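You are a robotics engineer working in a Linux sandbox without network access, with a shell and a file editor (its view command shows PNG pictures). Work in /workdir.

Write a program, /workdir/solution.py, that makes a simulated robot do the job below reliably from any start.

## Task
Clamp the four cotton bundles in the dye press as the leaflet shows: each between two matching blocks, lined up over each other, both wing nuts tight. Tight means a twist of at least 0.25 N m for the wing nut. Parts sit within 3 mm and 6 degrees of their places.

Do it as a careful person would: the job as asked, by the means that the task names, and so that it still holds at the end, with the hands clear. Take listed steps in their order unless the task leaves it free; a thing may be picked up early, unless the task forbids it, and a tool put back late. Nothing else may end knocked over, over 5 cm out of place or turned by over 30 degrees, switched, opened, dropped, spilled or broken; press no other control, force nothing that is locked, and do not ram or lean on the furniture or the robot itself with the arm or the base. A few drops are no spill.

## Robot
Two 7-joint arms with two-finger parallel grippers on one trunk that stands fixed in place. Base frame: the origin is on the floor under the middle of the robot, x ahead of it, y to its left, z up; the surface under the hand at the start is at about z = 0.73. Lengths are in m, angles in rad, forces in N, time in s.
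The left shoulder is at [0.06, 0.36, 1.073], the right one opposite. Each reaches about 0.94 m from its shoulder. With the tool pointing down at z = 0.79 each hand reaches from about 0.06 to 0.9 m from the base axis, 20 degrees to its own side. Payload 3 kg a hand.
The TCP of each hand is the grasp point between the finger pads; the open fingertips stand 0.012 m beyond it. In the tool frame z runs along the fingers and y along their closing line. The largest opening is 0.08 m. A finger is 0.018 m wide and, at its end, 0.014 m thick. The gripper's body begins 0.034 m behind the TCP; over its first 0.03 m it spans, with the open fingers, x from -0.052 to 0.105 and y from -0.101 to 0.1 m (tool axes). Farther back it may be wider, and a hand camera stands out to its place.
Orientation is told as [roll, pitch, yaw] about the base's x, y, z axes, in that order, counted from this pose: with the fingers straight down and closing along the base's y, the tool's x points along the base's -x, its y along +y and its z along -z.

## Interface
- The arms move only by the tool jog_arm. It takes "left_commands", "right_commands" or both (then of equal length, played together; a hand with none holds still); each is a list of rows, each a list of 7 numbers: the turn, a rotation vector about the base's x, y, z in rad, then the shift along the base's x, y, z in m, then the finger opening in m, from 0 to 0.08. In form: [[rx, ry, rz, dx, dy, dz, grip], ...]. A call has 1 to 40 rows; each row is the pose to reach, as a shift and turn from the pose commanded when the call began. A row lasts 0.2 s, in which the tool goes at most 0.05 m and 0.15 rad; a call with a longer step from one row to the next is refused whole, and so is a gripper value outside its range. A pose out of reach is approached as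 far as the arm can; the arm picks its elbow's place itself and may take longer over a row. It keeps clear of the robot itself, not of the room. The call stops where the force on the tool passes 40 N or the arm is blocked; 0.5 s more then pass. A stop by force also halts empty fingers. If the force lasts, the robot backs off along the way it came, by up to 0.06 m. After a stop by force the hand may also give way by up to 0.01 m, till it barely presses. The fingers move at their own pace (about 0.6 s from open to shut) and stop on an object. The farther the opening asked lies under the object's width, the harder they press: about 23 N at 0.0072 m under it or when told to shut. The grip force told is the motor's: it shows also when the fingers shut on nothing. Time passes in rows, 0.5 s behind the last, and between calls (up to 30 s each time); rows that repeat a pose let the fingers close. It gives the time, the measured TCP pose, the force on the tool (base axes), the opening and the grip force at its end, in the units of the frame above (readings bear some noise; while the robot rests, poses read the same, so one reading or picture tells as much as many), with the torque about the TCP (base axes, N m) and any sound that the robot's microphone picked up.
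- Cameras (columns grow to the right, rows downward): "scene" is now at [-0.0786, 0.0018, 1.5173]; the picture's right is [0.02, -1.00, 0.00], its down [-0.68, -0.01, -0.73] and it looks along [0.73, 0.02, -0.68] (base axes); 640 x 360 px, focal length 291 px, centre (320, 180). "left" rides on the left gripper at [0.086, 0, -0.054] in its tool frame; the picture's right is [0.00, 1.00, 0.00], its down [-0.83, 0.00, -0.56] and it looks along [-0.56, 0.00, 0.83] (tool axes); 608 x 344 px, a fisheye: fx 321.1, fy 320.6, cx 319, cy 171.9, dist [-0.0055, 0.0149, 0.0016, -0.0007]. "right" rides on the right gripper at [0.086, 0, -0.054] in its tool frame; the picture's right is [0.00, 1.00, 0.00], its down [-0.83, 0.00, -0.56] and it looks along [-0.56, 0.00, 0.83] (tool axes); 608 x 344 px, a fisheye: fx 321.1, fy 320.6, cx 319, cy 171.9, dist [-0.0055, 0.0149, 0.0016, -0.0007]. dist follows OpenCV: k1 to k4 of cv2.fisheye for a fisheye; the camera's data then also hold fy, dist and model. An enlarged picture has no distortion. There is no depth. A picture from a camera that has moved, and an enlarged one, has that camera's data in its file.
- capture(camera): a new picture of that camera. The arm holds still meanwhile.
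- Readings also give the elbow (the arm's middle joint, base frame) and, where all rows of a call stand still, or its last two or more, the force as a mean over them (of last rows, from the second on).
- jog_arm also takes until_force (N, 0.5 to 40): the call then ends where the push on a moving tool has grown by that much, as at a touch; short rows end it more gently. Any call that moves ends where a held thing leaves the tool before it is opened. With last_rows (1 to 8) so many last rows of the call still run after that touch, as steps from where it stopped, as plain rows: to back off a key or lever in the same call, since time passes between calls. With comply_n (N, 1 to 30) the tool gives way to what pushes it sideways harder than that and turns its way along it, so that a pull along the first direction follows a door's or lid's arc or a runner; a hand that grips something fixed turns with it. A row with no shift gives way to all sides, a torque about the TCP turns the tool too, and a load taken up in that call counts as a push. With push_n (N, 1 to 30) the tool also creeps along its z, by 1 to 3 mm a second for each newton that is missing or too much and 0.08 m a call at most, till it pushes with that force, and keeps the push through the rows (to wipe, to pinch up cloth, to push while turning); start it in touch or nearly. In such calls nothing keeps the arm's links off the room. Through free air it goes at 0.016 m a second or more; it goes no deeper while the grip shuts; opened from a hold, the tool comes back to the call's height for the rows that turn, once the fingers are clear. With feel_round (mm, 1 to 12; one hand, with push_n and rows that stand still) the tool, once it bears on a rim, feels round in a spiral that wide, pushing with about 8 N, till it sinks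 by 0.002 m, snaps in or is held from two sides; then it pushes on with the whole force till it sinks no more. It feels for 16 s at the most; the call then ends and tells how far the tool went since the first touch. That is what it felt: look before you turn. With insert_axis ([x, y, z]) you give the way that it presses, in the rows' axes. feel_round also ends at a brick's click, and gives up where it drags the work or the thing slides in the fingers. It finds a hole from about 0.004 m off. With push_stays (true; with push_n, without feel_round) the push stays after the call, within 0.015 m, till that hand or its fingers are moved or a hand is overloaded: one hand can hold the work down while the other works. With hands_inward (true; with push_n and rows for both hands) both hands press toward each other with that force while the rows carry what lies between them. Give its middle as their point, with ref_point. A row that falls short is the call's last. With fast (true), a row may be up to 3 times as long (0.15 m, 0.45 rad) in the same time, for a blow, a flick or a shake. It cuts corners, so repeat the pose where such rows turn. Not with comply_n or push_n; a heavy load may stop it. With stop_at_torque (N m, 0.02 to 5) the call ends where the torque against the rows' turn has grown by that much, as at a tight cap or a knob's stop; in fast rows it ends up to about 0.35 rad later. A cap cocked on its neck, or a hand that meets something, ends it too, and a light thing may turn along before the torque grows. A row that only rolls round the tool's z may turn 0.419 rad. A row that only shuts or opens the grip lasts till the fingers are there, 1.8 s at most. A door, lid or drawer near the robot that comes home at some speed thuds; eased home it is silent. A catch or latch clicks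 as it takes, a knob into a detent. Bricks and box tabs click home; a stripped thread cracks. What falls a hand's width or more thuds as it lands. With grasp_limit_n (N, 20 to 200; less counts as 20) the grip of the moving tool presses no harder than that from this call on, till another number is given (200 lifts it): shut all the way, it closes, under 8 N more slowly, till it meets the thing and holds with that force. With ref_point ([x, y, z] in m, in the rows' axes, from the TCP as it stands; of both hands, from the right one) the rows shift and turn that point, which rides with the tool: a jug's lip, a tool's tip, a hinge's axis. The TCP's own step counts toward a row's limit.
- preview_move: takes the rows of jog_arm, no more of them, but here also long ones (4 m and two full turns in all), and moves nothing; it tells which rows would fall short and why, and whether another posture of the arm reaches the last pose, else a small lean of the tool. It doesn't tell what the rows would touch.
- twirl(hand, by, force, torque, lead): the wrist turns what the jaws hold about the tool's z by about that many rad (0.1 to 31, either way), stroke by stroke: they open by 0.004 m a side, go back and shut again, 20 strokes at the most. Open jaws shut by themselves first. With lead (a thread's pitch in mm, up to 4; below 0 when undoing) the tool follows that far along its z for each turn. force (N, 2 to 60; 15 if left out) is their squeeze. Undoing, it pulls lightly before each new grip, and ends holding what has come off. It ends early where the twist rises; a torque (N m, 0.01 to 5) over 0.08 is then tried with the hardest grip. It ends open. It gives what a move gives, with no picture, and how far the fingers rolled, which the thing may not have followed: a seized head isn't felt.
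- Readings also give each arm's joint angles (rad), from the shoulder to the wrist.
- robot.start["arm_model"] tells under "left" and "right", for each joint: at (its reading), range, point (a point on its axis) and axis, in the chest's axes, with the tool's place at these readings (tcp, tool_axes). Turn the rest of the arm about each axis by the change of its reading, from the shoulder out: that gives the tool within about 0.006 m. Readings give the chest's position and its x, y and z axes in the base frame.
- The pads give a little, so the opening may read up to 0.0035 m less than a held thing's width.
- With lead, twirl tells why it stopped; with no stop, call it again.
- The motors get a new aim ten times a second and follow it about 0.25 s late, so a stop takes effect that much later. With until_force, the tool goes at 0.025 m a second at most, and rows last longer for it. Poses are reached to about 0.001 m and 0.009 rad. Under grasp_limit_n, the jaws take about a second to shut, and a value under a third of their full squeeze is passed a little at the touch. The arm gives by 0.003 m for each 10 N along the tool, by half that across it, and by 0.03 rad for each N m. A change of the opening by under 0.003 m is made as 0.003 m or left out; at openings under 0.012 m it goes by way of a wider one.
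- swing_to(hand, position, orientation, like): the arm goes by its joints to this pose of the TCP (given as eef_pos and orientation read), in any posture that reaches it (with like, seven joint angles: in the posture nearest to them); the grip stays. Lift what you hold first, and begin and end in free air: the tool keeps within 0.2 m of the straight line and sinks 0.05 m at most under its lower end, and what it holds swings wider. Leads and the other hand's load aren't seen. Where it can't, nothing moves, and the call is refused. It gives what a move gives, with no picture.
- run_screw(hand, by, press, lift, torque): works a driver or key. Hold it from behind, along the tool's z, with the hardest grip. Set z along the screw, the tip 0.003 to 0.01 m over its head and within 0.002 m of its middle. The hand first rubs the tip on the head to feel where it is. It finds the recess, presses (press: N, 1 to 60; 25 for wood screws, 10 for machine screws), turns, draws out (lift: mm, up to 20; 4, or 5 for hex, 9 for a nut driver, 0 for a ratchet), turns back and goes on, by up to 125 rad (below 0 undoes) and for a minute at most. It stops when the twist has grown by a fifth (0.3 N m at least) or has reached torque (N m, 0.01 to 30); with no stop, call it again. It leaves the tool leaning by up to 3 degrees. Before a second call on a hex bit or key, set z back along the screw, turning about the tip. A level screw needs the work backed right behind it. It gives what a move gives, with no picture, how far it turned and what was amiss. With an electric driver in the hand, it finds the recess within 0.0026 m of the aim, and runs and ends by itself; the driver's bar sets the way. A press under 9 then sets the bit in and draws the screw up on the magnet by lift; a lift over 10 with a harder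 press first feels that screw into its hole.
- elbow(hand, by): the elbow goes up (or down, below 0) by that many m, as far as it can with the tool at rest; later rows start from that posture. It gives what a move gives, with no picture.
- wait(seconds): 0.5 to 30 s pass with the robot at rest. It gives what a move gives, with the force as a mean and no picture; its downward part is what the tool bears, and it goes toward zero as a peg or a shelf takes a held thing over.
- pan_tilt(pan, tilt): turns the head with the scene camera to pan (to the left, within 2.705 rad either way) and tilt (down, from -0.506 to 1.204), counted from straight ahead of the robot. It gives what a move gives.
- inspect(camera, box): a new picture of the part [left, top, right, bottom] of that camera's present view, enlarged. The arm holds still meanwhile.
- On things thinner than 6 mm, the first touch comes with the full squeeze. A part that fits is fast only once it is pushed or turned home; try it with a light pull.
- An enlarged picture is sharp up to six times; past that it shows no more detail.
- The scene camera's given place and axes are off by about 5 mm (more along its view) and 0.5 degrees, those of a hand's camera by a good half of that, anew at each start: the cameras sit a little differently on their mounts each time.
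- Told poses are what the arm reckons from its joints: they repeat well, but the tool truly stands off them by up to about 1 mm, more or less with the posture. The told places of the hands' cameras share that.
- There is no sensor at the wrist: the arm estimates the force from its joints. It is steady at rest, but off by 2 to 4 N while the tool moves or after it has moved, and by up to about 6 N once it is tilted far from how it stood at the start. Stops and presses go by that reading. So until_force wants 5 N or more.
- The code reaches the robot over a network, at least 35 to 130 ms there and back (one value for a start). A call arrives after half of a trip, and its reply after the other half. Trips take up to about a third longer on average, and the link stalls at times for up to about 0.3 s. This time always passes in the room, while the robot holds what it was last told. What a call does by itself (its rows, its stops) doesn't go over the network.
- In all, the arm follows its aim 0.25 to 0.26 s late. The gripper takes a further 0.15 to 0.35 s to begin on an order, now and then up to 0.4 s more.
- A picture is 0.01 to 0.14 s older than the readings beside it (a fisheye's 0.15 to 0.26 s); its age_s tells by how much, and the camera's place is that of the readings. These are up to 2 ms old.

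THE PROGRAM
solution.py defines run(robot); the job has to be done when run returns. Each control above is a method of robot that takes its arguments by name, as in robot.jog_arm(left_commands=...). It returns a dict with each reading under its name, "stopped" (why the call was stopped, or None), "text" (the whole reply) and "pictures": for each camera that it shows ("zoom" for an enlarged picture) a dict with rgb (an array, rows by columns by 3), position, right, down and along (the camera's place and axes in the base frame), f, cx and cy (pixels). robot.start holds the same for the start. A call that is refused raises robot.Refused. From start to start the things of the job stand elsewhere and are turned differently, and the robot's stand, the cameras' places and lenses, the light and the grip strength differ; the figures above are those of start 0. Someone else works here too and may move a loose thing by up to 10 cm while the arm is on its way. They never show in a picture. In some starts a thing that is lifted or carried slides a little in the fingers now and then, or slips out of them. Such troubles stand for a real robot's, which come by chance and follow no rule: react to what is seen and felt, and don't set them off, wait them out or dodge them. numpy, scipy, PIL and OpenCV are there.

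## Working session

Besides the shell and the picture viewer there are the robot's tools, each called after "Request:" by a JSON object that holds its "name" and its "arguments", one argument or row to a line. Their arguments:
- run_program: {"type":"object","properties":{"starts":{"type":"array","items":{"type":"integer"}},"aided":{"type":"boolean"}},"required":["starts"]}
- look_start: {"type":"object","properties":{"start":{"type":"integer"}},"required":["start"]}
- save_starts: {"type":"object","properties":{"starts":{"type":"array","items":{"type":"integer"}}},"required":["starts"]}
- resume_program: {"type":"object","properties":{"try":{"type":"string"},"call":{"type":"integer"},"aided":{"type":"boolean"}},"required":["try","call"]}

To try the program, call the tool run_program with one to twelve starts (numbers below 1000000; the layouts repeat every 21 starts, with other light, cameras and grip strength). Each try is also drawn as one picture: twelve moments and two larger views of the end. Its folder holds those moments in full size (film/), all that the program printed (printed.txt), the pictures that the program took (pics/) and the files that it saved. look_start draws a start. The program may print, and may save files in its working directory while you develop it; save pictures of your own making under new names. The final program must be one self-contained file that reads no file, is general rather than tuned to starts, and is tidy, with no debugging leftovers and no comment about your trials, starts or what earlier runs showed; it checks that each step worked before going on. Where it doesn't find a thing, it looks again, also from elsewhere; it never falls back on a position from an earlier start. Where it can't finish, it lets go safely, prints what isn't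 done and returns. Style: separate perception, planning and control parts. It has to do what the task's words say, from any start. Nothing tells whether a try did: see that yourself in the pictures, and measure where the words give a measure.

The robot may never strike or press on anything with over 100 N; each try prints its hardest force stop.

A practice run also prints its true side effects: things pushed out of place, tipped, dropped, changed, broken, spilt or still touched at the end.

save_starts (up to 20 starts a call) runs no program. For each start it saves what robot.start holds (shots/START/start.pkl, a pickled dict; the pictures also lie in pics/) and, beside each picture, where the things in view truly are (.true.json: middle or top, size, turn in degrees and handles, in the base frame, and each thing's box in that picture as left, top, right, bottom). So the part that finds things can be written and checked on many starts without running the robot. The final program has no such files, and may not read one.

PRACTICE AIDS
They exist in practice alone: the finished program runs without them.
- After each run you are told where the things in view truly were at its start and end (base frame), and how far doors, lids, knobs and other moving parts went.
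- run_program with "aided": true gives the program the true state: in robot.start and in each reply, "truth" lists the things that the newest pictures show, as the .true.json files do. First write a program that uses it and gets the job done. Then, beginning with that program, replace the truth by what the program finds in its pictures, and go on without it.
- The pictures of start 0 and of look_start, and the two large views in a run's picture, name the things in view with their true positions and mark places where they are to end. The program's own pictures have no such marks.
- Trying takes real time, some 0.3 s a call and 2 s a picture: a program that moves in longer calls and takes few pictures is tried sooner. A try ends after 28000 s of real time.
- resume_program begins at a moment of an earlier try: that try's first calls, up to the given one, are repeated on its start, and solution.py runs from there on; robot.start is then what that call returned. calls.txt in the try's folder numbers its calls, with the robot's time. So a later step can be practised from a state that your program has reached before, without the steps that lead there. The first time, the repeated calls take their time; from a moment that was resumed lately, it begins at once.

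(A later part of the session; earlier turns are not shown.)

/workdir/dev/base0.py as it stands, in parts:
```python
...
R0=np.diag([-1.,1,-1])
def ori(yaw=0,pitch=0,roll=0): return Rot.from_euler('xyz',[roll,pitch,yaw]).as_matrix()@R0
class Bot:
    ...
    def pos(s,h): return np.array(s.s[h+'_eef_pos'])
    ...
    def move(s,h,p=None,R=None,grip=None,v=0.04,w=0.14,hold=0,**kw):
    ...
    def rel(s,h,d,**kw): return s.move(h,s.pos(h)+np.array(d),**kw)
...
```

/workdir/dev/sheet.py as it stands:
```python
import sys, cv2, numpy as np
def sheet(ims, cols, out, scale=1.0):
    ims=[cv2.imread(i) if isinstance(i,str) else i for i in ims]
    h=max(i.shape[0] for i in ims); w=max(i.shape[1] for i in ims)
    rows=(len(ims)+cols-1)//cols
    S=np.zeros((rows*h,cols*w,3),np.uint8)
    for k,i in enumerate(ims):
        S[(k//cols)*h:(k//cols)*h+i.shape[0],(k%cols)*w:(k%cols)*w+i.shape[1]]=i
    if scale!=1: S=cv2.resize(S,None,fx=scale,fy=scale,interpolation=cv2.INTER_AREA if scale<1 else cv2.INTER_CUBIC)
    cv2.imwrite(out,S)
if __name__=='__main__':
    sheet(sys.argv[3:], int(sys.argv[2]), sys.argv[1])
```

Request:
{"name": "run_program", "arguments": {
  "starts": [6],
  "aided": true
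}}

```text
start 6: the program ran to its end; ended at 55 s after 44 calls; force stops 0; side effects: none; picture: runs/005_start6/film.png
truly, at the start (base frame, m): press base middle [0.872, -0.006, 0.817], turned -90.0 degrees; middle board middle [0.934, 0.294, 0.745], turned -90.0 degrees; clamp bar middle [0.929, -0.306, 0.746], turned -90.0 degrees; triangle block middle [0.747, 0.244, 0.746], turned -90.0 degrees; triangle block middle [0.836, 0.163, 0.746], turned -120.0 degrees; cotton bundle middle [0.735, -0.245, 0.748], turned -96.0 degrees; hexagon block middle [0.835, 0.399, 0.746], turned -65.0 degrees; hexagon block middle [0.744, 0.322, 0.746], turned -95.0 degrees; cotton bundle middle [0.734, -0.345, 0.748], turned -92.0 degrees; round block middle [0.833, 0.243, 0.746], turned -40.0 degrees; round block middle [0.743, 0.166, 0.746], turned -70.0 degrees; cotton bundle middle [0.83, -0.246, 0.748], turned -88.0 degrees; square block middle [0.745, 0.4, 0.746], turned -15.0 degrees; square block middle [0.834, 0.321, 0.746], turned -45.0 degrees; cotton bundle middle [0.829, -0.346, 0.748], turned -84.0 degrees; thick washer middle [0.781, -0.061, 0.743], turned -144.0 degrees
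truly, at the end (base frame, m): press base middle [0.878, -0.061, 0.824], turned -91.0 degrees; middle board middle [0.933, 0.294, 0.745], turned -90.0 degrees; clamp bar middle [0.929, -0.306, 0.746], turned -91.0 degrees; triangle block middle [0.747, 0.244, 0.746], turned -90.0 degrees; triangle block middle [0.836, 0.163, 0.746], turned -120.0 degrees; cotton bundle middle [0.735, -0.245, 0.748], turned -96.0 degrees; hexagon block middle [0.835, 0.399, 0.746], turned -65.0 degrees; hexagon block middle [0.744, 0.322, 0.746], turned -95.0 degrees; cotton bundle middle [0.734, -0.345, 0.748], turned -92.0 degrees; round block middle [0.833, 0.243, 0.746], turned -40.0 degrees; round block middle [0.743, 0.166, 0.746], turned -70.0 degrees; cotton bundle middle [0.83, -0.246, 0.748], turned -88.0 degrees; square block middle [0.745, 0.4, 0.746], turned -15.0 degrees; square block middle [0.834, 0.321, 0.746], turned -45.0 degrees; cotton bundle middle [0.829, -0.346, 0.748], turned -84.0 degrees; thick washer middle [0.781, -0.061, 0.743], turned -144.0 degrees
.599, -3.14] F [2.2, 1.0, -1.3] T [-0.11, 0.23, -0.06] w 0.0 16.7 q [-0.159, 1.347, 0.387, 0.932, -0.826, 0.37, -2.623] stop None
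 t 34.7 p [0.9196, 0.294, 0.7652] o [0.003, 0.599, -3.14] F [1.6, 0.5, -0.9] T [-0.04, 0.05, 0.03] w 0.0 16.9 q [-0.152, 1.377, 0.389, 0.895, -0.82, 0.375, -2.637] stop stopped in row 12 (left hand): the force on the tool changed by as much as was asked; the commanded pose now lies on the row's line, as far along as the tool got
 t 36.4 p [0.9088, 0.295, 0.7652] o [0.003, 0.606, -3.138] F [2.1, -0.5, 1.9] T [0.05, 0.15, 0.07] w 0.0 16.5 q [-0.162, 1.319, 0.354, 0.998, -0.852, 0.319, -2.569] stop None
[('middle board', [0.933, 0.294, 0.745], -90.0, 0)]
 t 38.0 p [0.8993, 0.2946, 0.7655] o [0.002, 0.609, -3.14] F [3.1, 0.4, -0.1] T [-0.05, 0.37, -0.04] w 0.0 16.7 q [-0.164, 1.272, 0.325, 1.079, -0.876, 0.281, -2.517] stop None
[('middle board', [0.933, 0.294, 0.745], -90.0, 0)]
 t 39.5 p [0.8893, 0.2938, 0.765] o [0.002, 0.609, -3.14] F [1.0, 0.3, 1.6] T [0.04, 0.21, -0.03] w 0.0 16.5 q [-0.162, 1.232, 0.297, 1.148, -0.899, 0.246, -2.468] stop None
[('middle board', [0.933, 0.294, 0.745], -90.0, 0)]
 t 45.9 p [0.9136, -0.3064, 0.8285] o [0.0, 0.599, 3.141] F [0.2, -1.2, -0.2] T [-0.03, 0.15, 0.03] w 0.0 16.4 q [-0.234, 1.194, 0.44, 1.093, -0.871, 0.396, -2.595] stop None
 t 46.9 p [0.9143, -0.3062, 0.7769] o [-0.002, 0.607, 3.14] F [-0.8, -1.7, 0.2] T [0.08, 0.0, 0.05] w 0.0 16.1 q [-0.197, 1.319, 0.403, 0.984, -0.878, 0.349, -2.594] stop None
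 t 49.8 p [0.9134, -0.3061, 0.7683] o [0.0, 0.597, 3.14] F [1.5, -0.3, -0.8] T [0.14, 0.1, -0.1] w 0.0 17.0 q [-0.194, 1.34, 0.405, 0.967, -0.873, 0.358, -2.604] stop stopped in row 12 (right hand): the force on the tool changed by as much as was asked; the commanded pose now lies on the row's line, as far along as the tool got
 t 51.2 p [0.9036, -0.3062, 0.768] o [0.0, 0.599, 3.142] F [1.0, -0.9, -2.0] T [0.21, -0.01, -0.01] w 0.0 16.5 q [-0.202, 1.292, 0.379, 1.051, -0.897, 0.318, -2.552] stop None
[('clamp bar', [0.929, -0.306, 0.746], -91.0, 0)]
 t 52.7 p [0.8935, -0.3065, 0.7677] o [0.0, 0.599, 3.14] F [-0.4, 0.0, -0.5] T [0.05, -0.07, -0.03] w 0.0 16.7 q [-0.206, 1.248, 0.353, 1.124, -0.92, 0.283, -2.505] stop None
[('clamp bar', [0.929, -0.306, 0.746], -91.0, 0)]
 t 54.2 p [0.8836, -0.3064, 0.7683] o [0.0, 0.599, 3.142] F [0.4, -0.1, -2.8] T [0.11, 0.0, -0.14] w 0.0 17.0 q [-0.206, 1.208, 0.326, 1.194, -0.942, 0.251, -2.457] stop None
[('clamp bar', [0.929, -0.306, 0.746], -91.0, 0)]
```

```bash
cd /workdir; sed 's/ q \[[^]]*\]//' runs/005_start6/printed.txt | cut -c1-220 | head -28; ls runs/005_start6/pics | grep zoom.png; python3 - <<'EOF'
import sys,glob; sys.path.insert(0,'dev')
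from sheet import sheet
sheet(sorted(glob.glob('runs/005_start6/pics/*zoom.png')),3,'pics/a.png',0.7)
EOF
```

```text
 t 2.8 p [0.8722, 0.1041, 0.9288] o [0.196, -0.346, -0.838] F [0.5, -1.4, 0.3] T [0.16, 0.06, -0.01] w 0.0399 0.1 stop None
 t 5.3 p [0.8721, 0.1043, 0.8808] o [0.202, -0.353, -0.84] F [3.6, 0.2, 1.3] T [-0.07, 0.34, -0.02] w 0.0399 0.0 stop None
 t 7.9 p [0.8723, -0.1154, 0.9309] o [-0.194, -0.344, 0.829] F [0.7, -1.2, 2.2] T [0.01, 0.2, 0.05] w 0.0399 0.1 stop None
 t 10.5 p [0.8718, -0.1165, 0.8795] o [-0.2, -0.351, 0.822] F [0.1, 0.0, 0.0] T [-0.04, 0.14, 0.05] w 0.0399 0.1 stop None
 t 12.1 p [0.8711, 0.1029, 0.8813] o [0.187, -0.354, -0.834] F [0.6, -2.9, 0.7] T [-0.25, 0.4, 0.02] w 0.0109 23.2 stop None
 t 12.1 p [0.8704, -0.114, 0.8791] o [-0.188, -0.354, 0.822] F [-0.9, 3.6, 0.2] T [0.43, 0.4, 0.03] w 0.0109 22.9 stop None
 t 13.5 p [0.8708, 0.1028, 0.8846] o [0.183, -0.353, -0.834] F [0.8, -4.2, -5.8] T [-0.22, 0.33, 0.04] w 0.0095 23.0 stop None
 t 13.5 p [0.8703, -0.1148, 0.8822] o [-0.188, -0.354, 0.82] F [-1.9, 3.0, -4.4] T [0.36, 0.41, 0.04] w 0.0095 22.7 stop None
[('press base', [0.877, -0.007, 0.821], -90.0, 5)]
 t 15.0 p [0.8712, 0.1033, 0.9043] o [0.19, -0.347, -0.838] F [2.8, -4.3, -11.5] T [0.15, 0.41, -0.06] w 0.0073 22.8 stop None
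 t 15.0 p [0.8713, -0.1151, 0.9022] o [-0.192, -0.353, 0.825] F [-2.5, 1.7, -7.4] T [0.59, 0.19, 0.08] w 0.0073 22.6 stop None
[('press base', [0.889, -0.006, 0.842], -90.0, 14)]
 t 17.6 p [0.8414, 0.043, 0.9063] o [0.192, -0.347, -0.838] F [2.1, -2.5, -8.8] T [-0.24, 0.41, -0.1] w 0.0073 22.7 stop None
 t 17.6 p [0.8414, -0.1752, 0.9035] o [-0.192, -0.353, 0.824] F [-0.9, 4.2, -7.8] T [0.23, 0.22, 0.18] w 0.0073 22.7 stop None
[('press base', [0.859, -0.067, 0.843], -90.0, 14)]
 t 19.9 p [0.8419, 0.0436, 0.8886] o [0.194, -0.354, -0.838] F [-2.5, -1.6, 6.0] T [-0.02, 0.21, 0.05] w 0.0073 22.5 stop None
 t 19.9 p [0.8421, -0.1745, 0.8861] o [-0.199, -0.358, 0.827] F [-0.2, 4.0, 8.2] T [0.08, 0.57, 0.19] w 0.0077 23.1 stop None
[('press base', [0.859, -0.066, 0.825], -90.0, 14)]
 t 22.2 p [0.8424, 0.0444, 0.8887] o [0.183, -0.353, -0.834] F [0.5, -0.1, 2.0] T [0.26, -0.07, 0.14] w 0.0406 0.8 stop None
 t 22.2 p [0.8423, -0.1745, 0.8861] o [-0.189, -0.361, 0.827] F [-2.2, 0.1, -0.8] T [-0.04, -0.15, 0.05] w 0.0403 0.0 stop None
 t 23.5 p [0.842, 0.0437, 0.9314] o [0.203, -0.349, -0.839] F [0.5, -1.6, -0.3] T [0.15, 0.07, 0.06] w 0.0403 0.0 stop None
 t 23.5 p [0.842, -0.1768, 0.9291] o [-0.206, -0.354, 0.825] F [0.5, 0.2, -1.4] T [-0.02, 0.07, -0.07] w 0.0403 0.1 stop None
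[('press base', [0.878, -0.061, 0.824], -91.0, 4)]
 t 25.7 p [0.6412, 0.2435, 0.9313] o [0.202, -0.353, -0.839] F [1.0, -0.5, 1.2] T [0.14, 0.13, 0.04] w 0.0403 0.1 stop None
 t 25.7 p [0.642, -0.3773, 0.9287] o [-0.209, -0.356, 0.828] F [-0.8, -0.4, -1.3] T [0.13, -0.01, 0.08] w 0.0403 0.0 stop None
 t 30.7 p [0.9184, 0.2934, 0.8276] o [0.002, 0.597, 3.14] F [0.9, -0.5, 2.2] T [0.01, 0.14, 0.04] w 0.0 16.3 stop None
 t 31.8 p [0.9181, 0.294, 0.7726] o [0.003, 0.599, -3.14] F [2.2, 1.0, -1.3] T [-0.11, 0.23, -0.06] w 0.0 16.7 stop None
 t 34.7 p [0.9196, 0.294, 0.7652] o [0.003, 0.599, -3.14] F [1.6, 0.5, -0.9] T [-0.04, 0.05, 0.03] w 0.0 16.9 stop stopped in row 12 (left hand): the force on the tool changed by as much as was asked; the commanded pose 
007_zoom.png
008_zoom.png
009_zoom.png
028_zoom.png
042_zoom.png
```

View /workdir/pics/a.png

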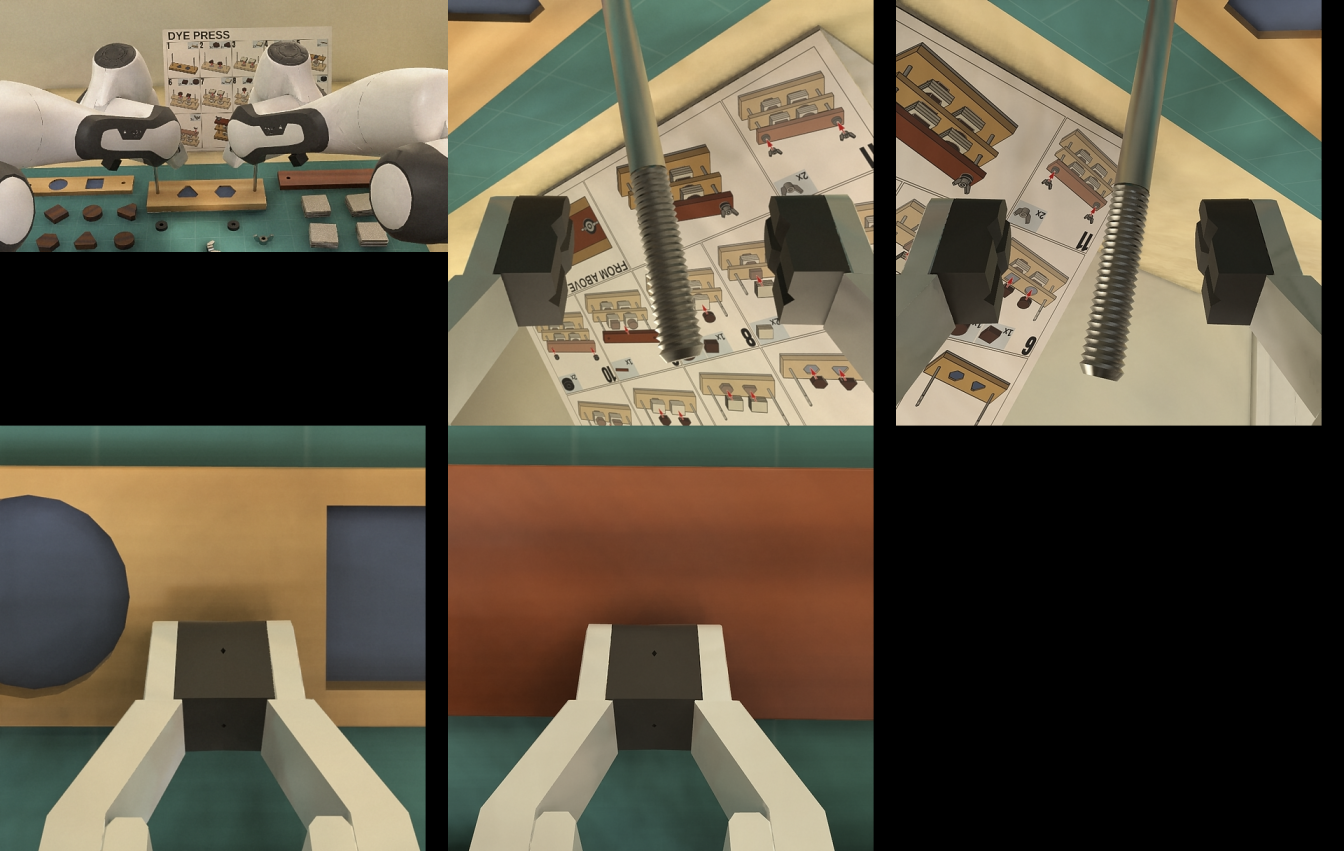

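```bash
cd /workdir
cat >> dev/base0.py <<'EOF'
import pickle
LOG=[]
def fish(P,X):
    d=np.atleast_2d(X)-P['position']; x,y,z=d@P['right'],d@P['down'],d@P['along']
    r=np.hypot(x,y); th=np.arctan2(r,z); k=P['dist']; td=th*(1+k[0]*th**2+k[1]*th**4+k[2]*th**6+k[3]*th**8)
    return np.stack([P['cx']+P['f']*td*x/np.maximum(r,1e-9),P['cy']+P['fy']*td*y/np.maximum(r,1e-9)],1)
def snap(b,h,tag,X=None,rad=0.05,box=None):
    if box is None:
        P=dict(b.r.start['pictures'][h]); R=b.R(h)
        P['position']=b.pos(h)+R@[0.086,0,-0.054]; P['right']=R@[0,1,0]; P['down']=R@[-0.8275,0,-0.5615]; P['along']=R@[-0.5615,0,0.8275]
        u=fish(P,X)[0]; k=rad*P['f']/np.linalg.norm(X-P['position'])
        box=[max(0,u[0]-k),max(0,u[1]-k),min(608,u[0]+k),min(344,u[1]+k)]
    box=[int(x) for x in box]
    r=b.r.inspect(camera=h,box=box)
    LOG.append(dict(tag=tag,hand=h,box=box,pic=r['pictures']['zoom'],state={k:v for k,v in b.s.items() if k not in('pictures','text')},truth=r.get('truth')))
    pickle.dump(LOG,open('log.pkl','wb'))
def view(b,h,tag,X,yaw,dist,rad,ang=0.5,grip=None):
    R=ori(yaw); X=np.array(X)
    cam=X-dist*(R@[-np.sin(ang),0,np.cos(ang)])
    b.move(h,cam-R@[0.086,0,-0.054],R,grip=grip,hold=1)
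    snap(b,h,tag,X,rad)
def tilted(yaw,az,tilt):
    return Rot.from_rotvec(tilt*np.array([np.sin(az),-np.cos(az),0])).as_matrix()@ori(yaw)
def tr(b,*names):
    r=b.r.capture(camera='scene')
    print([(t['name'],t['centre'],t['yaw'],t['tilt']) for t in r['truth'] if t['name'] in names])
EOF
cat dev/base0.py > solution.py; cat >> solution.py <<'EOF'
def run(robot):
    b=Bot(robot)
    T={t['name']:t for t in robot.start['truth']}
    c=np.array(T['press base']['centre']); c[2]=0.765
    b.move('left',[0.5,0.4,1.0])
    for h in ('right','left'):
        for g in (0.08,0.04,0.0):
            b.move(h,grip=g,hold=2); snap(b,h,'fingers',box=[120,220,520,344] if g>0.05 else [200,220,440,344])
        b.move(h,grip=0.08)
    h='right'
    for yaw,ang,dist in ((0,0.2,0.26),(-1.4,0.3,0.27),(0,0.7,0.33),(1.57,0.4,0.28),(3.0,0.4,0.28)):
        view(b,h,'press',c,yaw,dist,0.16,ang)
        snap(b,h,'pockets',c,0.08)
    view(b,h,'press',c,1.0,0.3,0.16,0.4)
    for yaw in (1.57,0):
        view(b,h,'nuts',[0.535,-0.112,0.748],yaw,0.16,0.05,0.25)
        snap(b,h,'washer',np.array(T['thick washer']['centre']),0.025)
    for yaw in (0,-1.2):
        view(b,h,'nuts',[0.535,-0.112,0.748],yaw,0.19,0.05,0.9)
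        snap(b,h,'washer',np.array(T['thick washer']['centre']),0.025)
    b.rel(h,[0,0,0.1])
    view(b,h,'bar',T['clamp bar']['centre'],0,0.25,0.15,0.3)
    view(b,h,'bar',T['clamp bar']['centre'],1.57,0.25,0.15,0.5)
    for yaw in (1.57,0):
        view(b,h,'bundle',T['cotton bundle']['centre'],yaw,0.16,0.05,0.6)
    b.move(h,[0.5,-0.4,1.0])
    h='left'
    for yaw,ang,dist in ((0,0.2,0.26),(-1.57,0.4,0.28),(-3.0,0.4,0.28),(-1,0.6,0.3)):
        view(b,h,'press',c,yaw,dist,0.16,ang)
        snap(b,h,'pockets',c,0.08)
    for yaw,ang in ((-1.57,0.5),(0,0.3)):
        view(b,h,'board',T['middle board']['centre'],yaw,0.25,0.15,ang)
        snap(b,h,'board',np.array(T['middle board']['centre']),0.08)
    for n in ('hexagon block','square block','round block'):
        view(b,h,n,T[n]['centre'],0,0.16,0.04,0.6)
    view(b,h,'triangle block',[0.546, 0.207, 0.746],0,0.16,0.04,0.6)
    # small-step repeatability
    for d in (0.0005,0.0005,0.0005,-0.0005,-0.0005,0.001,-0.001,0,0):
        p=b.pos(h); b.rel(h,[d,d,0]); print(d,np.round((b.pos(h)-p)*1000,2), b.s['left_orientation'])
EOF
```

```text
(no output)
```

Request:
{"name": "run_program", "arguments": {
  "starts": [5],
  "aided": true
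}}

```text
start 5: the program ran to its end; ended at 90 s after 89 calls; force stops 0; side effects: none; picture: runs/006_start5/film.png
truly, at the start (base frame, m): press base middle [0.673, -0.042, 0.817], turned -90.0 degrees; middle board middle [0.732, 0.258, 0.745], turned -90.0 degrees; clamp bar middle [0.734, -0.342, 0.746], turned -90.0 degrees; triangle block middle [0.546, 0.207, 0.746], turned -90.0 degrees; triangle block middle [0.636, 0.127, 0.746], turned -120.0 degrees; cotton bundle middle [0.539, -0.282, 0.748], turned -96.0 degrees; hexagon block middle [0.632, 0.363, 0.746], turned -65.0 degrees; hexagon block middle [0.542, 0.285, 0.746], turned -95.0 degrees; cotton bundle middle [0.539, -0.382, 0.748], turned -92.0 degrees; round block middle [0.632, 0.207, 0.746], turned -40.0 degrees; round block middle [0.542, 0.129, 0.746], turned -70.0 degrees; cotton bundle middle [0.634, -0.282, 0.748], turned -88.0 degrees; square block middle [0.542, 0.363, 0.746], turned -15.0 degrees; square block middle [0.632, 0.285, 0.746], turned -45.0 degrees; cotton bundle middle [0.634, -0.382, 0.748], turned -84.0 degrees; thick washer middle [0.534, -0.031, 0.743], turned 19.0 degrees
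truly, at the end (base frame, m): press base middle [0.673, -0.042, 0.817], turned -90.0 degrees; middle board middle [0.732, 0.258, 0.745], turned -90.0 degrees; clamp bar middle [0.734, -0.342, 0.746], turned -90.0 degrees; triangle block middle [0.546, 0.207, 0.746], turned -90.0 degrees; triangle block middle [0.636, 0.127, 0.746], turned -120.0 degrees; cotton bundle middle [0.539, -0.282, 0.748], turned -96.0 degrees; hexagon block middle [0.632, 0.363, 0.746], turned -65.0 degrees; hexagon block middle [0.542, 0.285, 0.746], turned -95.0 degrees; cotton bundle middle [0.539, -0.382, 0.748], turned -92.0 degrees; round block middle [0.632, 0.207, 0.746], turned -40.0 degrees; round block middle [0.542, 0.129, 0.746], turned -70.0 degrees; cotton bundle middle [0.634, -0.282, 0.748], turned -88.0 degrees; square block middle [0.542, 0.363, 0.746], turned -15.0 degrees; square block middle [0.632, 0.285, 0.746], turned -45.0 degrees; cotton bundle middle [0.634, -0.382, 0.748], turned -84.0 degrees; thick washer middle [0.534, -0.031, 0.743], turned 19.0 degrees
0.0005 [0.1 0.  0. ] [0.002, 0.002, -0.002]
0.0005 [1.1 1.2 0.1] [0.002, 0.002, -0.002]
0.0005 [-0.1  0.   0. ] [0.002, 0.002, -0.002]
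-0.0005 [0. 0. 0.] [0.002, 0.002, -0.002]
-0.0005 [0. 0. 0.] [0.002, 0.002, -0.002]
0.001 [0. 0. 0.] [0.002, 0.002, -0.002]
-0.001 [0. 0. 0.] [0.002, 0.002, -0.002]
0 [0. 0. 0.] [0.002, 0.002, -0.002]
0 [0. 0. 0.] [0.002, 0.002, -0.002]
```

```bash
cd /workdir; ls runs/006_start5; python3 - <<'EOF'
import sys,glob,pickle,numpy as np; sys.path.insert(0,'dev')
from sheet import sheet
from base0 import *
L=pickle.load(open('runs/006_start5/log.pkl','rb'))
for i,e in enumerate(L):
    h=e['hand'];P=e['pic'];s=e['state']
    R=Rot.from_euler('xyz',s[h+'_orientation']).as_matrix()@R0
    Rc=np.stack([P['right'],P['down'],P['along']],1)
    if i%3==0: print(i,e['tag'],h,e['box'],P['f'],P['cx'],P['cy'],np.round(R.T@(P['position']-s[h+'_eef_pos'])*1000,1),np.round(R.T@Rc,3)[:,2], len(e['truth']), e['truth'][-1]['name'])
sheet([L[i]['pic']['rgb'][:,:,::-1] for i in (0,2,6,7,17,19,21,22,25,27,40,45)],4,'pics/a.png',0.6)
for s in range(10):
    d=pickle.load(open(f'shots/{s}/start.pkl','rb'))
    for h in ('left','right'):
        P=d['pictures'][h];R=Rot.from_euler('xyz',d[h+'_orientation']).as_matrix()@R0
        print(s,h,P['rgb'].shape,P['f'],P['cx'],P['cy'],np.round(R.T@(P['position']-d[h+'_eef_pos'])*1000,1),np.round(R.T@P['along'],3),end=' | ')
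    print()
EOF
```

```text
calls.txt
film
film.png
log.pkl
pics
printed.txt
solution.py
0 fingers right [120, 220, 520, 344] 374.9 301.8 144.3 [ 86.6  -0.1 -55.2] [-0.561  0.     0.828] 16 thick washer
3 fingers left [120, 220, 520, 344] 374.9 301.8 144.3 [ 85.3   1.  -54.9] [-0.561  0.     0.828] 16 thick washer
6 press right [121, 0, 516, 242] 381.4 304.8 387.7 [ 86.7  -0.3 -54.5] [-0.561 -0.     0.828] 16 thick washer
9 pockets right [222, 0, 412, 172] 895.9 310.8 579.4 [ 87.1  -0.5 -54.3] [-0.562 -0.002  0.827] 16 thick washer
12 press right [135, 0, 503, 292] 418.4 303.8 352.6 [ 86.7  -0.3 -54.7] [-0.563 -0.001  0.826] 16 thick washer
15 pockets right [227, 16, 410, 200] 951.6 305.5 520.4 [ 86.9  -0.6 -55.1] [-0.564 -0.     0.826] 16 thick washer
18 washer right [281, 147, 361, 228] 2268.1 289.1 190.8 [ 86.6  -0.1 -55.2] [-0.562  0.001  0.827] 16 thick washer
21 nuts right [234, 184, 402, 344] 1020.9 307.7 -27.8 [ 86.8  -0.4 -54.6] [-0.56   0.     0.828] 16 thick washer
24 washer right [326, 99, 436, 209] 1657.6 -36.5 403.8 [ 86.8  -0.5 -54.7] [-0.562 -0.     0.827] 16 thick washer
27 bundle right [219, 74, 419, 274] 910.3 303.8 297.1 [ 87.   -0.5 -54.4] [-0.563  0.002  0.826] 16 thick washer
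30 pockets left [219, 0, 417, 145] 857.5 307.0 604.4 [ 85.5   0.9 -54.7] [-0.562  0.     0.827] 16 thick washer
33 press left [135, 0, 502, 292] 420.0 305.0 352.8 [ 85.7   1.2 -54.4] [-0.563 -0.002  0.826] 16 thick washer
36 pockets left [233, 87, 404, 258] 1084.3 305.5 301.7 [ 85.6   1.3 -54.7] [-0.561 -0.002  0.828] 16 thick washer
39 board left [128, 0, 512, 269] 396.0 301.8 369.4 [ 85.6   1.3 -54.8] [-0.562 -0.     0.827] 16 thick washer
42 square block left [238, 93, 398, 253] 1166.2 307.7 299.4 [ 85.5   0.9 -54.7] [-0.562 -0.     0.827] 16 thick washerTraceback (most recent call last):
  File "<stdin>", line 10, in <module>
IndexError: list index out of range
```

View /workdir/pics/a.png

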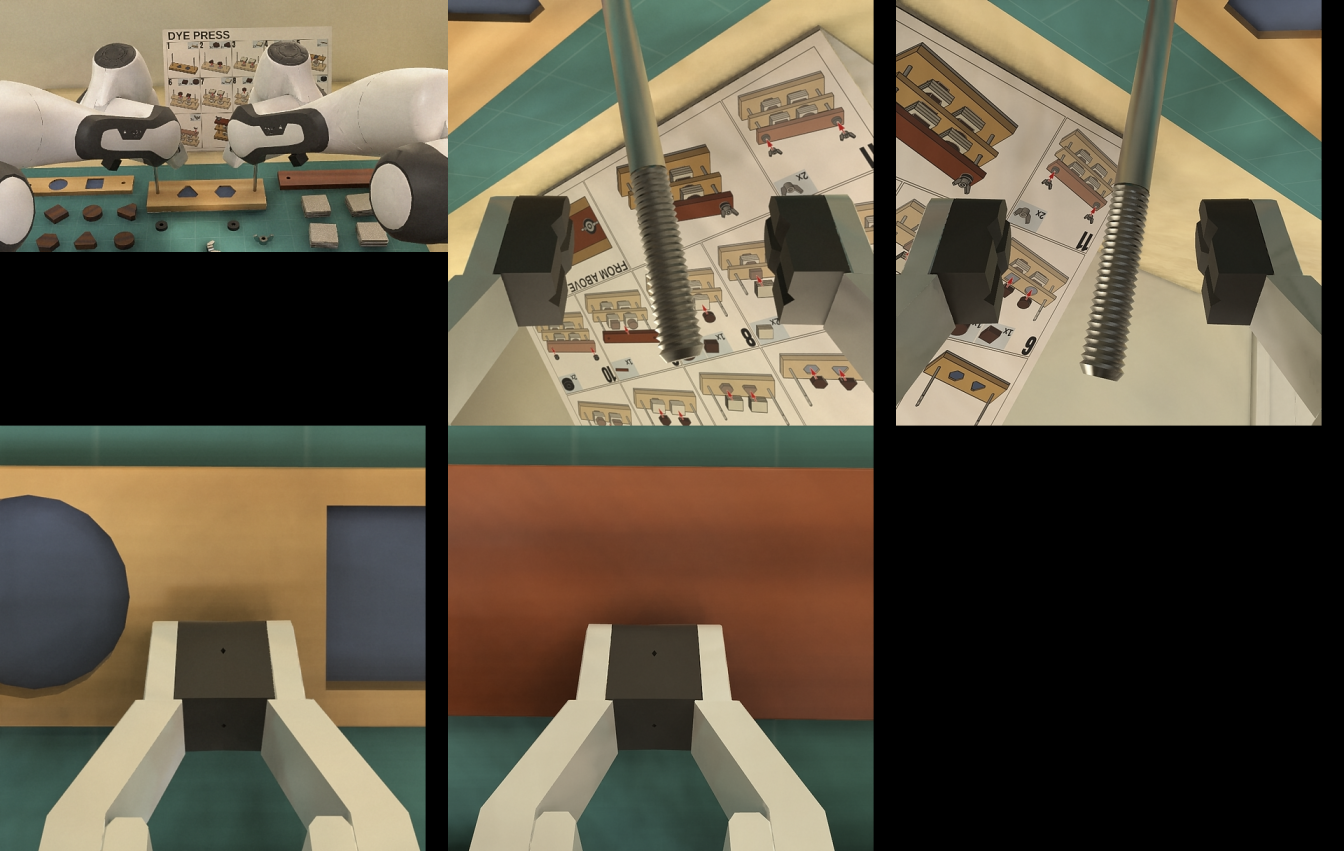

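```bash
cd /workdir && python3 - <<'EOF'
import sys,glob,pickle,numpy as np; sys.path.insert(0,'dev')
from sheet import sheet
from base0 import *
L=pickle.load(open('runs/006_start5/log.pkl','rb'))
print([(i,e['tag']) for i,e in enumerate(L)])
sheet([L[i]['pic']['rgb'][:,:,::-1] for i in (0,2,12,13,17,19,21,22,25,27,40,44)],4,'pics/a.png',0.6)
for s in range(10):
    d=pickle.load(open(f'shots/{s}/start.pkl','rb'))
    for h in ('left','right'):
        P=d['pictures'][h];R=Rot.from_euler('xyz',d[h+'_orientation']).as_matrix()@R0
        print(s,P['f'],P['cx'],np.round(R.T@(P['position']-d[h+'_eef_pos'])*1000,1),np.round(R.T@P['along'],3),end=' | ')
    print()
EOF
```

```text
[(0, 'fingers'), (1, 'fingers'), (2, 'fingers'), (3, 'fingers'), (4, 'fingers'), (5, 'fingers'), (6, 'press'), (7, 'pockets'), (8, 'press'), (9, 'pockets'), (10, 'press'), (11, 'pockets'), (12, 'press'), (13, 'pockets'), (14, 'press'), (15, 'pockets'), (16, 'press'), (17, 'nuts'), (18, 'washer'), (19, 'nuts'), (20, 'washer'), (21, 'nuts'), (22, 'washer'), (23, 'nuts'), (24, 'washer'), (25, 'bar'), (26, 'bar'), (27, 'bundle'), (28, 'bundle'), (29, 'press'), (30, 'pockets'), (31, 'press'), (32, 'pockets'), (33, 'press'), (34, 'pockets'), (35, 'press'), (36, 'pockets'), (37, 'board'), (38, 'board'), (39, 'board'), (40, 'board'), (41, 'hexagon block'), (42, 'square block'), (43, 'round block'), (44, 'triangle block')]
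0 321.1 319.0 [ 85.5   1.2 -54.7] [-0.563 -0.001  0.827] | 0 321.1 319.0 [ 86.8  -0.4 -54.1] [-0.562  0.     0.827] | 
1 321.1 319.0 [ 85.5   1.  -54.9] [-0.562 -0.001  0.828] | 1 321.1 319.0 [ 86.5  -0.3 -54.5] [-0.562 -0.001  0.827] | 
2 321.1 319.0 [ 85.7   1.  -54.8] [-0.561 -0.001  0.828] | 2 321.1 319.0 [ 86.9  -0.2 -54.6] [-0.56  -0.001  0.829] | 
3 321.1 319.0 [ 85.4   0.7 -54.8] [-0.562  0.002  0.827] | 3 321.1 319.0 [ 86.9  -0.5 -54.6] [-0.562  0.002  0.827] | 
4 321.1 319.0 [ 85.5   0.8 -54.9] [-0.562  0.001  0.828] | 4 321.1 319.0 [ 86.9  -0.6 -54.5] [-0.563  0.     0.827] | 
5 321.1 319.0 [ 85.7   0.8 -55.1] [-0.561  0.001  0.828] | 5 321.1 319.0 [ 86.6  -0.2 -55.2] [-0.561  0.     0.828] | 
6 321.1 319.0 [ 85.4   0.8 -55.1] [-0.561  0.001  0.828] | 6 321.1 319.0 [ 86.7  -0.4 -54.5] [-0.56   0.001  0.828] | 
7 321.1 319.0 [ 85.6   1.1 -54.8] [-0.562 -0.001  0.827] | 7 321.1 319.0 [ 86.8  -0.4 -54.6] [-0.562  0.     0.827] | 
8 321.1 319.0 [ 85.4   0.7 -54.5] [-0.562 -0.     0.827] | 8 321.1 319.0 [ 86.7  -0.4 -54.6] [-0.563  0.     0.826] | 
9 321.1 319.0 [ 85.4   1.  -54.7] [-0.563  0.     0.827] | 9 321.1 319.0 [ 86.8  -0.3 -54.7] [-0.562  0.     0.827] | 
```

View /workdir/pics/a.png

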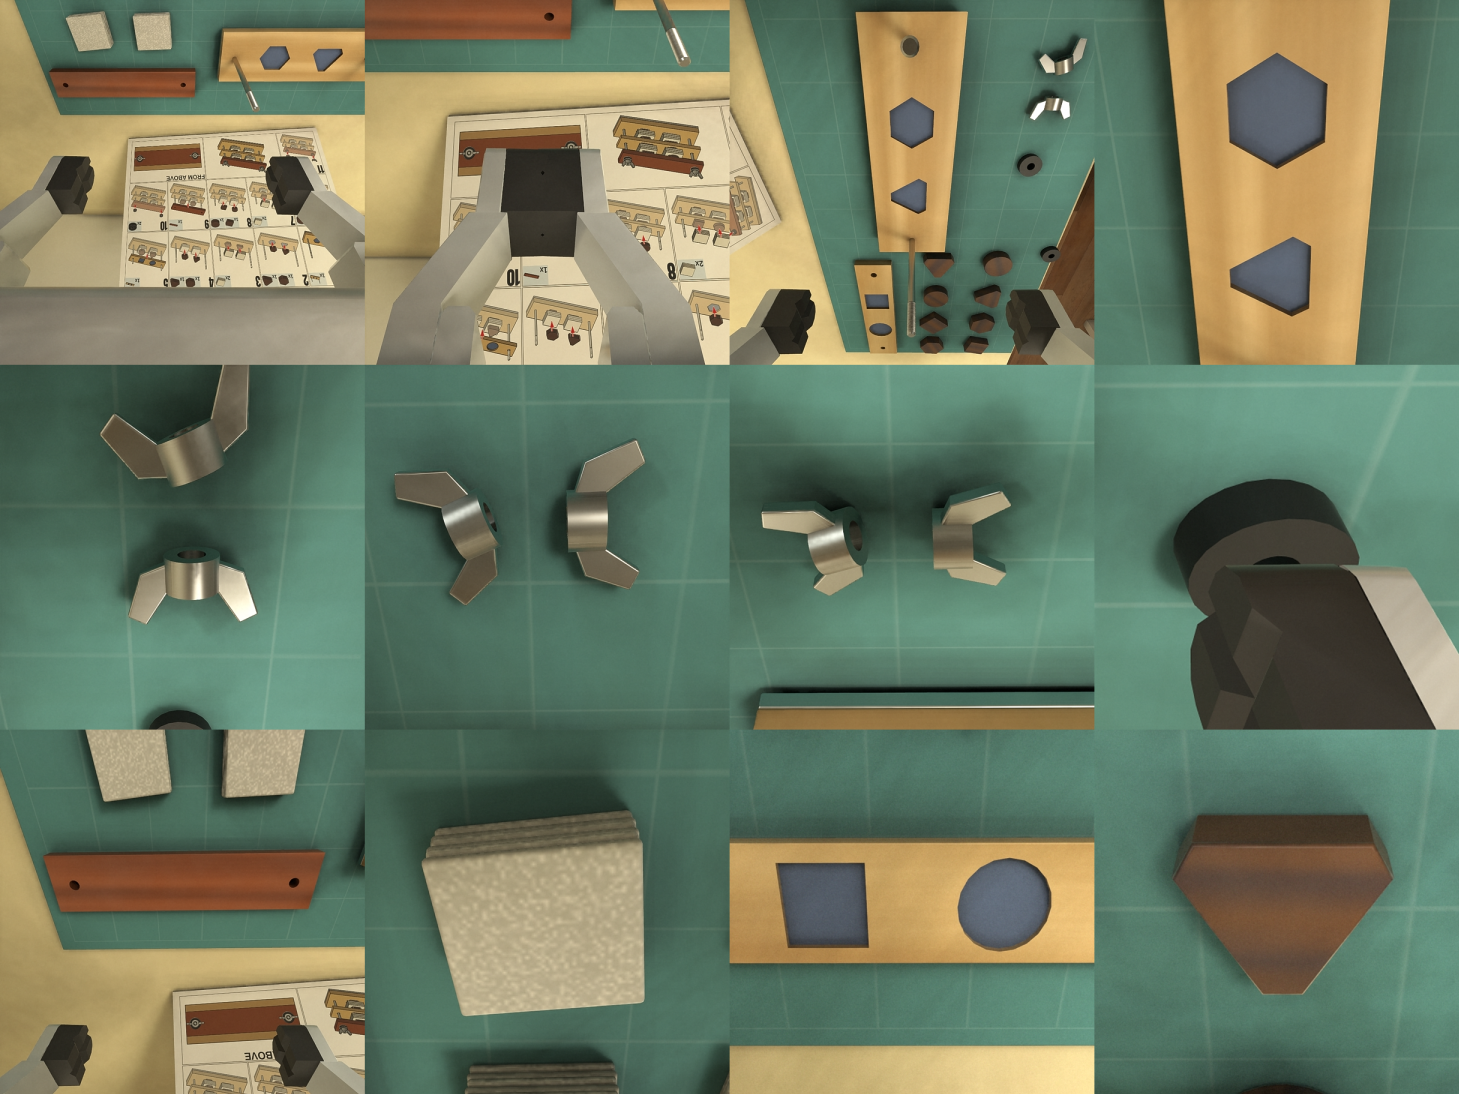

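```bash
cd /workdir && mkdir -p src && cat > dev/core0.py <<'EOF'
import numpy as np, cv2
from scipy.spatial.transform import Rotation
def pose(p=(0,0,0), R=None, yaw=None):
    T=np.eye(4); T[:3,3]=p
    if yaw is not None: R=Rotation.from_rotvec([0,0,yaw]).as_matrix()
    if R is not None: T[:3,:3]=R
    return T
def twist(v): return pose(v[:3],Rotation.from_rotvec(v[3:]).as_matrix())
def apply(T,P): return np.asarray(P)@T[:3,:3].T+T[:3,3]
inv=np.linalg.inv
def unit(v): return v/np.maximum(np.linalg.norm(v,axis=-1,keepdims=True),1e-12)
def rect(a,b): return np.array([[a,-b],[a,b],[-a,b],[-a,-b]])/2
def ngon(r,n): a=np.arange(n)*2*np.pi/n; return r*np.stack([np.cos(a),np.sin(a)],1)
def tri(side,corner):
    # flats at distance side (normal -y, ...) and corner (normal +y, ...)
    a=np.radians(-90+60*np.arange(7)); N=np.stack([np.cos(a),np.sin(a)],1); d=np.array([side,corner]*4)[:7]
    return np.array([np.linalg.solve(N[i:i+2],d[i:i+2]) for i in range(6)])
def lift(poly,z): return np.c_[poly,np.full(len(poly),z)]
class Shape:
    def __init__(s,step): s.step=step; s.solids=[]; s.rows=[]
    def edge(s,a,b,n1,n2,sharp,F):
        n=max(1,int(round(np.linalg.norm(b-a)/s.step+0.013)))
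        for t in (np.arange(n)+.5)/n:
            s.rows.append([*apply(F,a+t*(b-a)),*F[:3,:3]@unit(b-a),*F[:3,:3]@n1,*F[:3,:3]@n2,sharp])
    def prism(s,poly,lo,hi,F=np.eye(4)):
        A,B=lift(poly,lo),lift(poly,hi); up=np.array([0,0,1.]); N=unit(np.cross(np.roll(A,-1,0)-A,up)); n=len(poly)
        for i in range(n):
            j=(i+1)%n
            s.edge(A[i],A[j],N[i],-up,1,F); s.edge(B[i],B[j],N[i],up,1,F); s.edge(A[j],B[j],N[i],N[j],N[i]@N[j]<0.85,F)
        pl=np.r_[np.c_[N,-(N*A).sum(1)],[[0,0,1,-hi],[0,0,-1,lo]]]
        s.solids.append(pl@inv(F)); return s
    def rim(s,poly,z,sign=1):
        A=lift(poly,z); up=np.array([0,0,1.*sign])
        for a,b in zip(A,np.roll(A,-1,0)): s.edge(a,b,up,up,1,np.eye(4))
        return s
    def done(s):
        r=np.array(s.rows); s.P,s.T,s.N1,s.N2,s.sharp=r[:,:3],r[:,3:6],r[:,6:9],r[:,9:12],r[:,12]>0; return s
    def hides(s,P,eye,grow):
        out=np.zeros(len(P),bool)
        for pl in s.solids:
            d0=P@pl[:,:3].T+pl[:,3]-grow; d1=pl[:,:3]@eye+pl[:,3]-grow
            t=d0/np.where(np.abs(d0-d1)<1e-12,1e-12,d0-d1)
            enter=np.where(d0>0,np.where(d1>0,2,t),0).max(1); leave=np.where((d1>0)&(d0<=0),t,1).min(1)
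            out|=enter<leave
        return out
    def visible(s,eye):
        f1=((eye-s.P)*s.N1).sum(1)>0; f2=((eye-s.P)*s.N2).sum(1)>0
        k=np.flatnonzero(np.where(s.sharp,f1|f2,f1^f2))
        return k[~s.hides(s.P[k],eye,-0.0002)]
class View:
    def __init__(s,p,fix=np.eye(4)):
        R=np.stack([p['right'],p['down'],p['along']],1); s.told=pose(p['position'],Rotation.from_matrix(R).as_matrix()); s.pose=s.told@fix
        s.f=p['f']; s.c=np.array([p['cx'],p['cy']])-0.5; s.rgb=p['rgb']
        s.log=np.log(cv2.GaussianBlur(s.rgb.astype(np.float32),(0,0),0.8)+30)
    def project(s,P,T=None):
        Q=apply(inv(s.pose if T is None else T),P); return s.c+s.f*Q[...,:2]/np.maximum(Q[...,2:],1e-4)
    def on_plane(s,uv,z):
        d=np.c_[(np.atleast_2d(uv)-s.c)/s.f,np.ones(len(np.atleast_2d(uv)))]@s.pose[:3,:3].T; o=s.pose[:3,3]
        return o+d*((z-o[2])/d[:,2:])
    def sample(s,img,uv): return cv2.remap(img,uv.astype(np.float32),None,cv2.INTER_LINEAR,borderMode=cv2.BORDER_REPLICATE)
def match(v,shape,T,L,occ=()):
    k=shape.visible(apply(inv(T),v.pose[:3,3])); P=apply(T,shape.P[k]); uv=v.project(P)
    ok=(uv>3).all(1)&(uv<np.array(v.rgb.shape[1::-1])-4).all(1)
    for sh,To in occ: ok&=~sh.hides(apply(inv(To),P),apply(inv(To),v.pose[:3,3]),0.001)
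    k,P,uv=k[ok],P[ok],uv[ok]
    if not len(k): return k,uv,uv
    t=unit(v.project(P+1e-4*shape.T[k]@T[:3,:3].T)-uv); n=t[:,::-1]*[-1,1]
    s=np.arange(-L-1,L+1.1,0.5)
    pr=sum(v.sample(v.log,uv[:,None]+s[None,:,None]*n[:,None]+a*t[:,None]) for a in(-1.5,0,1.5))/3
    g=np.linalg.norm(pr[:,2:]-pr[:,:-2],axis=2); s=s[1:-1]
    pk=(g[:,1:-1]>g[:,:-2])&(g[:,1:-1]>=g[:,2:])&(g[:,1:-1]>0.03)
    sc=pk*g[:,1:-1]/(g[:,1:-1]+0.1)*np.exp(-0.5*(s[1:-1]/(L*0.6))**2)
    j=sc.argmax(1)+1; i=np.arange(len(k)); a,b,c=g[i,j-1],g[i,j],g[i,j+1]
    off=s[j]+0.25*(a-c)/np.minimum(a-2*b+c,-1e-9); ok=sc.max(1)>0
    return k[ok],(uv+off[:,None]*n)[ok],n[ok]
def draw(v,items,img=None):
    img=np.ascontiguousarray(v.rgb[:,:,::-1]) if img is None else img
    for shape,T in items:
        k=shape.visible(apply(inv(T),v.pose[:3,3]))
        for u in v.project(apply(T,shape.P[k])):
            if np.abs(u).max()<3000: cv2.circle(img,tuple(np.round(u*16).astype(int).tolist()),16,(255,0,255),-1,cv2.LINE_AA,4)
    return img
def adjust(x,free,build,Ls,prior={},verbose=True):
    """build(x) -> list of (view, campose, shape, T)"""
    x=dict(x); x0=dict(x)
    for L in Ls:
        items=build(x); M=[]
        for v,C,sh,T in items:
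            v.pose=C; M.append(match(v,sh,T,max(2.5,L*v.f/np.linalg.norm(C[:3,3]-T[:3,3]))))
        def res(items): return np.concatenate([((v.project(apply(T,sh.P[k]),C)-u)*n).sum(1) for (v,C,sh,T),(k,u,n) in zip(items,M)])
        r=res(items); J=np.stack([(res(build({**x,f:x[f]+1e-7}))-r)/1e-7 for f in free],1)
        d=np.zeros(len(free)); pw=np.array([1/prior.get(f,0.02) for f in free]); dx=np.array([x[f]-x0[f] for f in free])
        for sc in (8,5,3,2,1.5,1,1,1):
            w=1/(1+((r+J@d)/sc)**2)
            H=J.T@(w[:,None]*J)+np.diag(pw**2); d=-np.linalg.solve(H,J.T@(w*r)+pw**2*dx)
        for f,e in zip(free,d): x[f]+=e
    if verbose: print('n',len(r),'med',np.median(np.abs(r+J@d)))
    for v,C,sh,T in build(x): v.pose=C
    return x
EOF
cat > dev/measure.py <<'EOF'
import sys,pickle,functools; sys.path.insert(0,'dev')
from core0 import *
from sheet import sheet
L=pickle.load(open('runs/006_start5/log.pkl','rb')); V=[View(e['pic']) for e in L]
@functools.lru_cache(64)
def press(h,hx,hy,hr,tx,ty,ts,tc,rx,rr,rh):
    s=Shape(0.004).prism(rect(.26,.09),h-0.016,h).rim(ngon(hr,6)+[hx,hy],h).rim(tri(ts,tc)+[tx,ty],h)
    for k in(-1,1): s.prism(ngon(rr,24)+[k*rx,0],h,rh)
    return s.done()
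K=dict(h=.022,hx=.042,hy=0,hr=.0245,tx=-.042,ty=0,ts=.0155,tc=.0255,rx=.108,rr=.004,rh=.157)
x=dict(K); x.update(px=.673,py=-.042,pyaw=-np.pi/2)
idx=[i for i,e in enumerate(L) if e['tag'] in('press','pockets')]
for h in('left','right'):
    for k in range(6): x[h+str(k)]=0.
prior={}
def cam(x,i): return V[i].told@twist(np.array([x[L[i]['hand']+str(k)] for k in range(6)]))
def build(x):
    sh=press(*[x[k] for k in K]); T=pose([x['px'],x['py'],.739],yaw=x['pyaw'])
    return [(V[i],cam(x,i)@twist(np.array([x.get(f'v{i}_{k}',0) for k in range(6)])),sh,T) for i in idx]
camk=[h+str(k) for h in('left','right') for k in range(6)]
x=adjust(x,camk+['px','py','pyaw'],build,[.005,.004,.003])
x=adjust(x,[k for k in x if k!='h'],build,[.003,.002,.001,.001])
print({k:round(v*1000,2) for k,v in x.items()})
pickle.dump(x,open('dev/x5.pkl','wb'))
for i in idx:
    for k in range(6): x[f'v{i}_{k}']=0.; prior[f'v{i}_{k}']=0.0002 if k<3 else 0.0005
x=adjust(x,[k for k in x if k!='h'],build,[.001,.001,.0005],prior)
print({k:float(round(v*1000,2)) for k,v in x.items() if k[0]!='v'})
for i in idx: print(i,np.round([x[f'v{i}_{k}']*1000 for k in range(6)],2))
it=build(x); sheet([draw(it[j][0],[it[j][2:]]) for j in (4,7,10,16)],2,'pics/a.png')
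EOF
python3 dev/measure.py | sed 's/np.float64//g'
```

```text
n 6191 med 0.7383359983893195
n 5966 med 0.49051233627027313
{'h': 22.0, 'hx': (41.85), 'hy': (0.03), 'hr': (24.88), 'tx': (-42.22), 'ty': (0.1), 'ts': (16.95), 'tc': (24.78), 'rx': (108.09), 'rr': (3.76), 'rh': (157.36), 'px': (672.93), 'py': (-41.4), 'pyaw': (-1565.84), 'left0': (-2.04), 'left1': (-3.85), 'left2': (7.65), 'left3': (-5.16), 'left4': (4.71), 'left5': (-5.02), 'right0': (2.2), 'right1': (-4.12), 'right2': (5.08), 'right3': (2.18), 'right4': (-5.29), 'right5': (-2.77)}
n 6134 med 0.1999985359601988
{'h': 22.0, 'hx': 42.0, 'hy': 0.06, 'hr': 24.89, 'tx': -42.03, 'ty': 0.07, 'ts': 16.99, 'tc': 24.78, 'rx': 108.0, 'rr': 3.76, 'rh': 157.75, 'px': 672.85, 'py': -41.43, 'pyaw': -1567.18, 'left0': -2.51, 'left1': -3.52, 'left2': 6.57, 'left3': -3.91, 'left4': 5.03, 'left5': -3.6, 'right0': 1.28, 'right1': -3.31, 'right2': 5.53, 'right3': 5.07, 'right4': -2.54, 'right5': -1.49}
6 [-0.05 -0.27 -0.33  0.59  0.08 -0.63]
7 [-0.05 -0.26 -0.27  0.5   0.07 -0.33]
8 [-0.11  0.52  0.06 -0.9  -0.72  1.12]
9 [-0.09  0.48 -0.04 -0.74 -0.51  0.53]
10 [-0.15 -0.04 -0.28 -0.21 -0.43 -0.73]
11 [-0.16  0.02 -0.35 -0.62 -0.35 -0.97]
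12 [ 0.23  0.05  0.32  0.43  1.41 -1.1 ]
13 [ 0.16 -0.27 -0.12  0.59  0.65 -0.46]
14 [ 0.03  0.01  0.64 -0.07 -0.12  0.65]
15 [ 0.11 -0.14  0.43  0.06  0.    1.03]
16 [ 0.09 -0.08 -0.05  0.37 -0.1   0.9 ]
29 [ 0.01  0.24  0.42 -0.67 -0.23  0.46]
30 [ 0.01  0.49  0.38 -0.67 -0.03  0.1 ]
31 [ 0.38 -0.16 -0.65  0.33  0.53 -0.31]
32 [-0.1   0.01 -0.56  0.17  0.16 -0.54]
33 [-0.94 -0.36 -0.11  1.08 -1.85  0.3 ]
34 [ 0.31 -0.3   0.08  0.23  0.48  0.18]
35 [ 0.15  0.03  0.45 -0.06  0.54 -0.11]
36 [ 0.18  0.05 -0.01 -0.4   0.4  -0.08]
```

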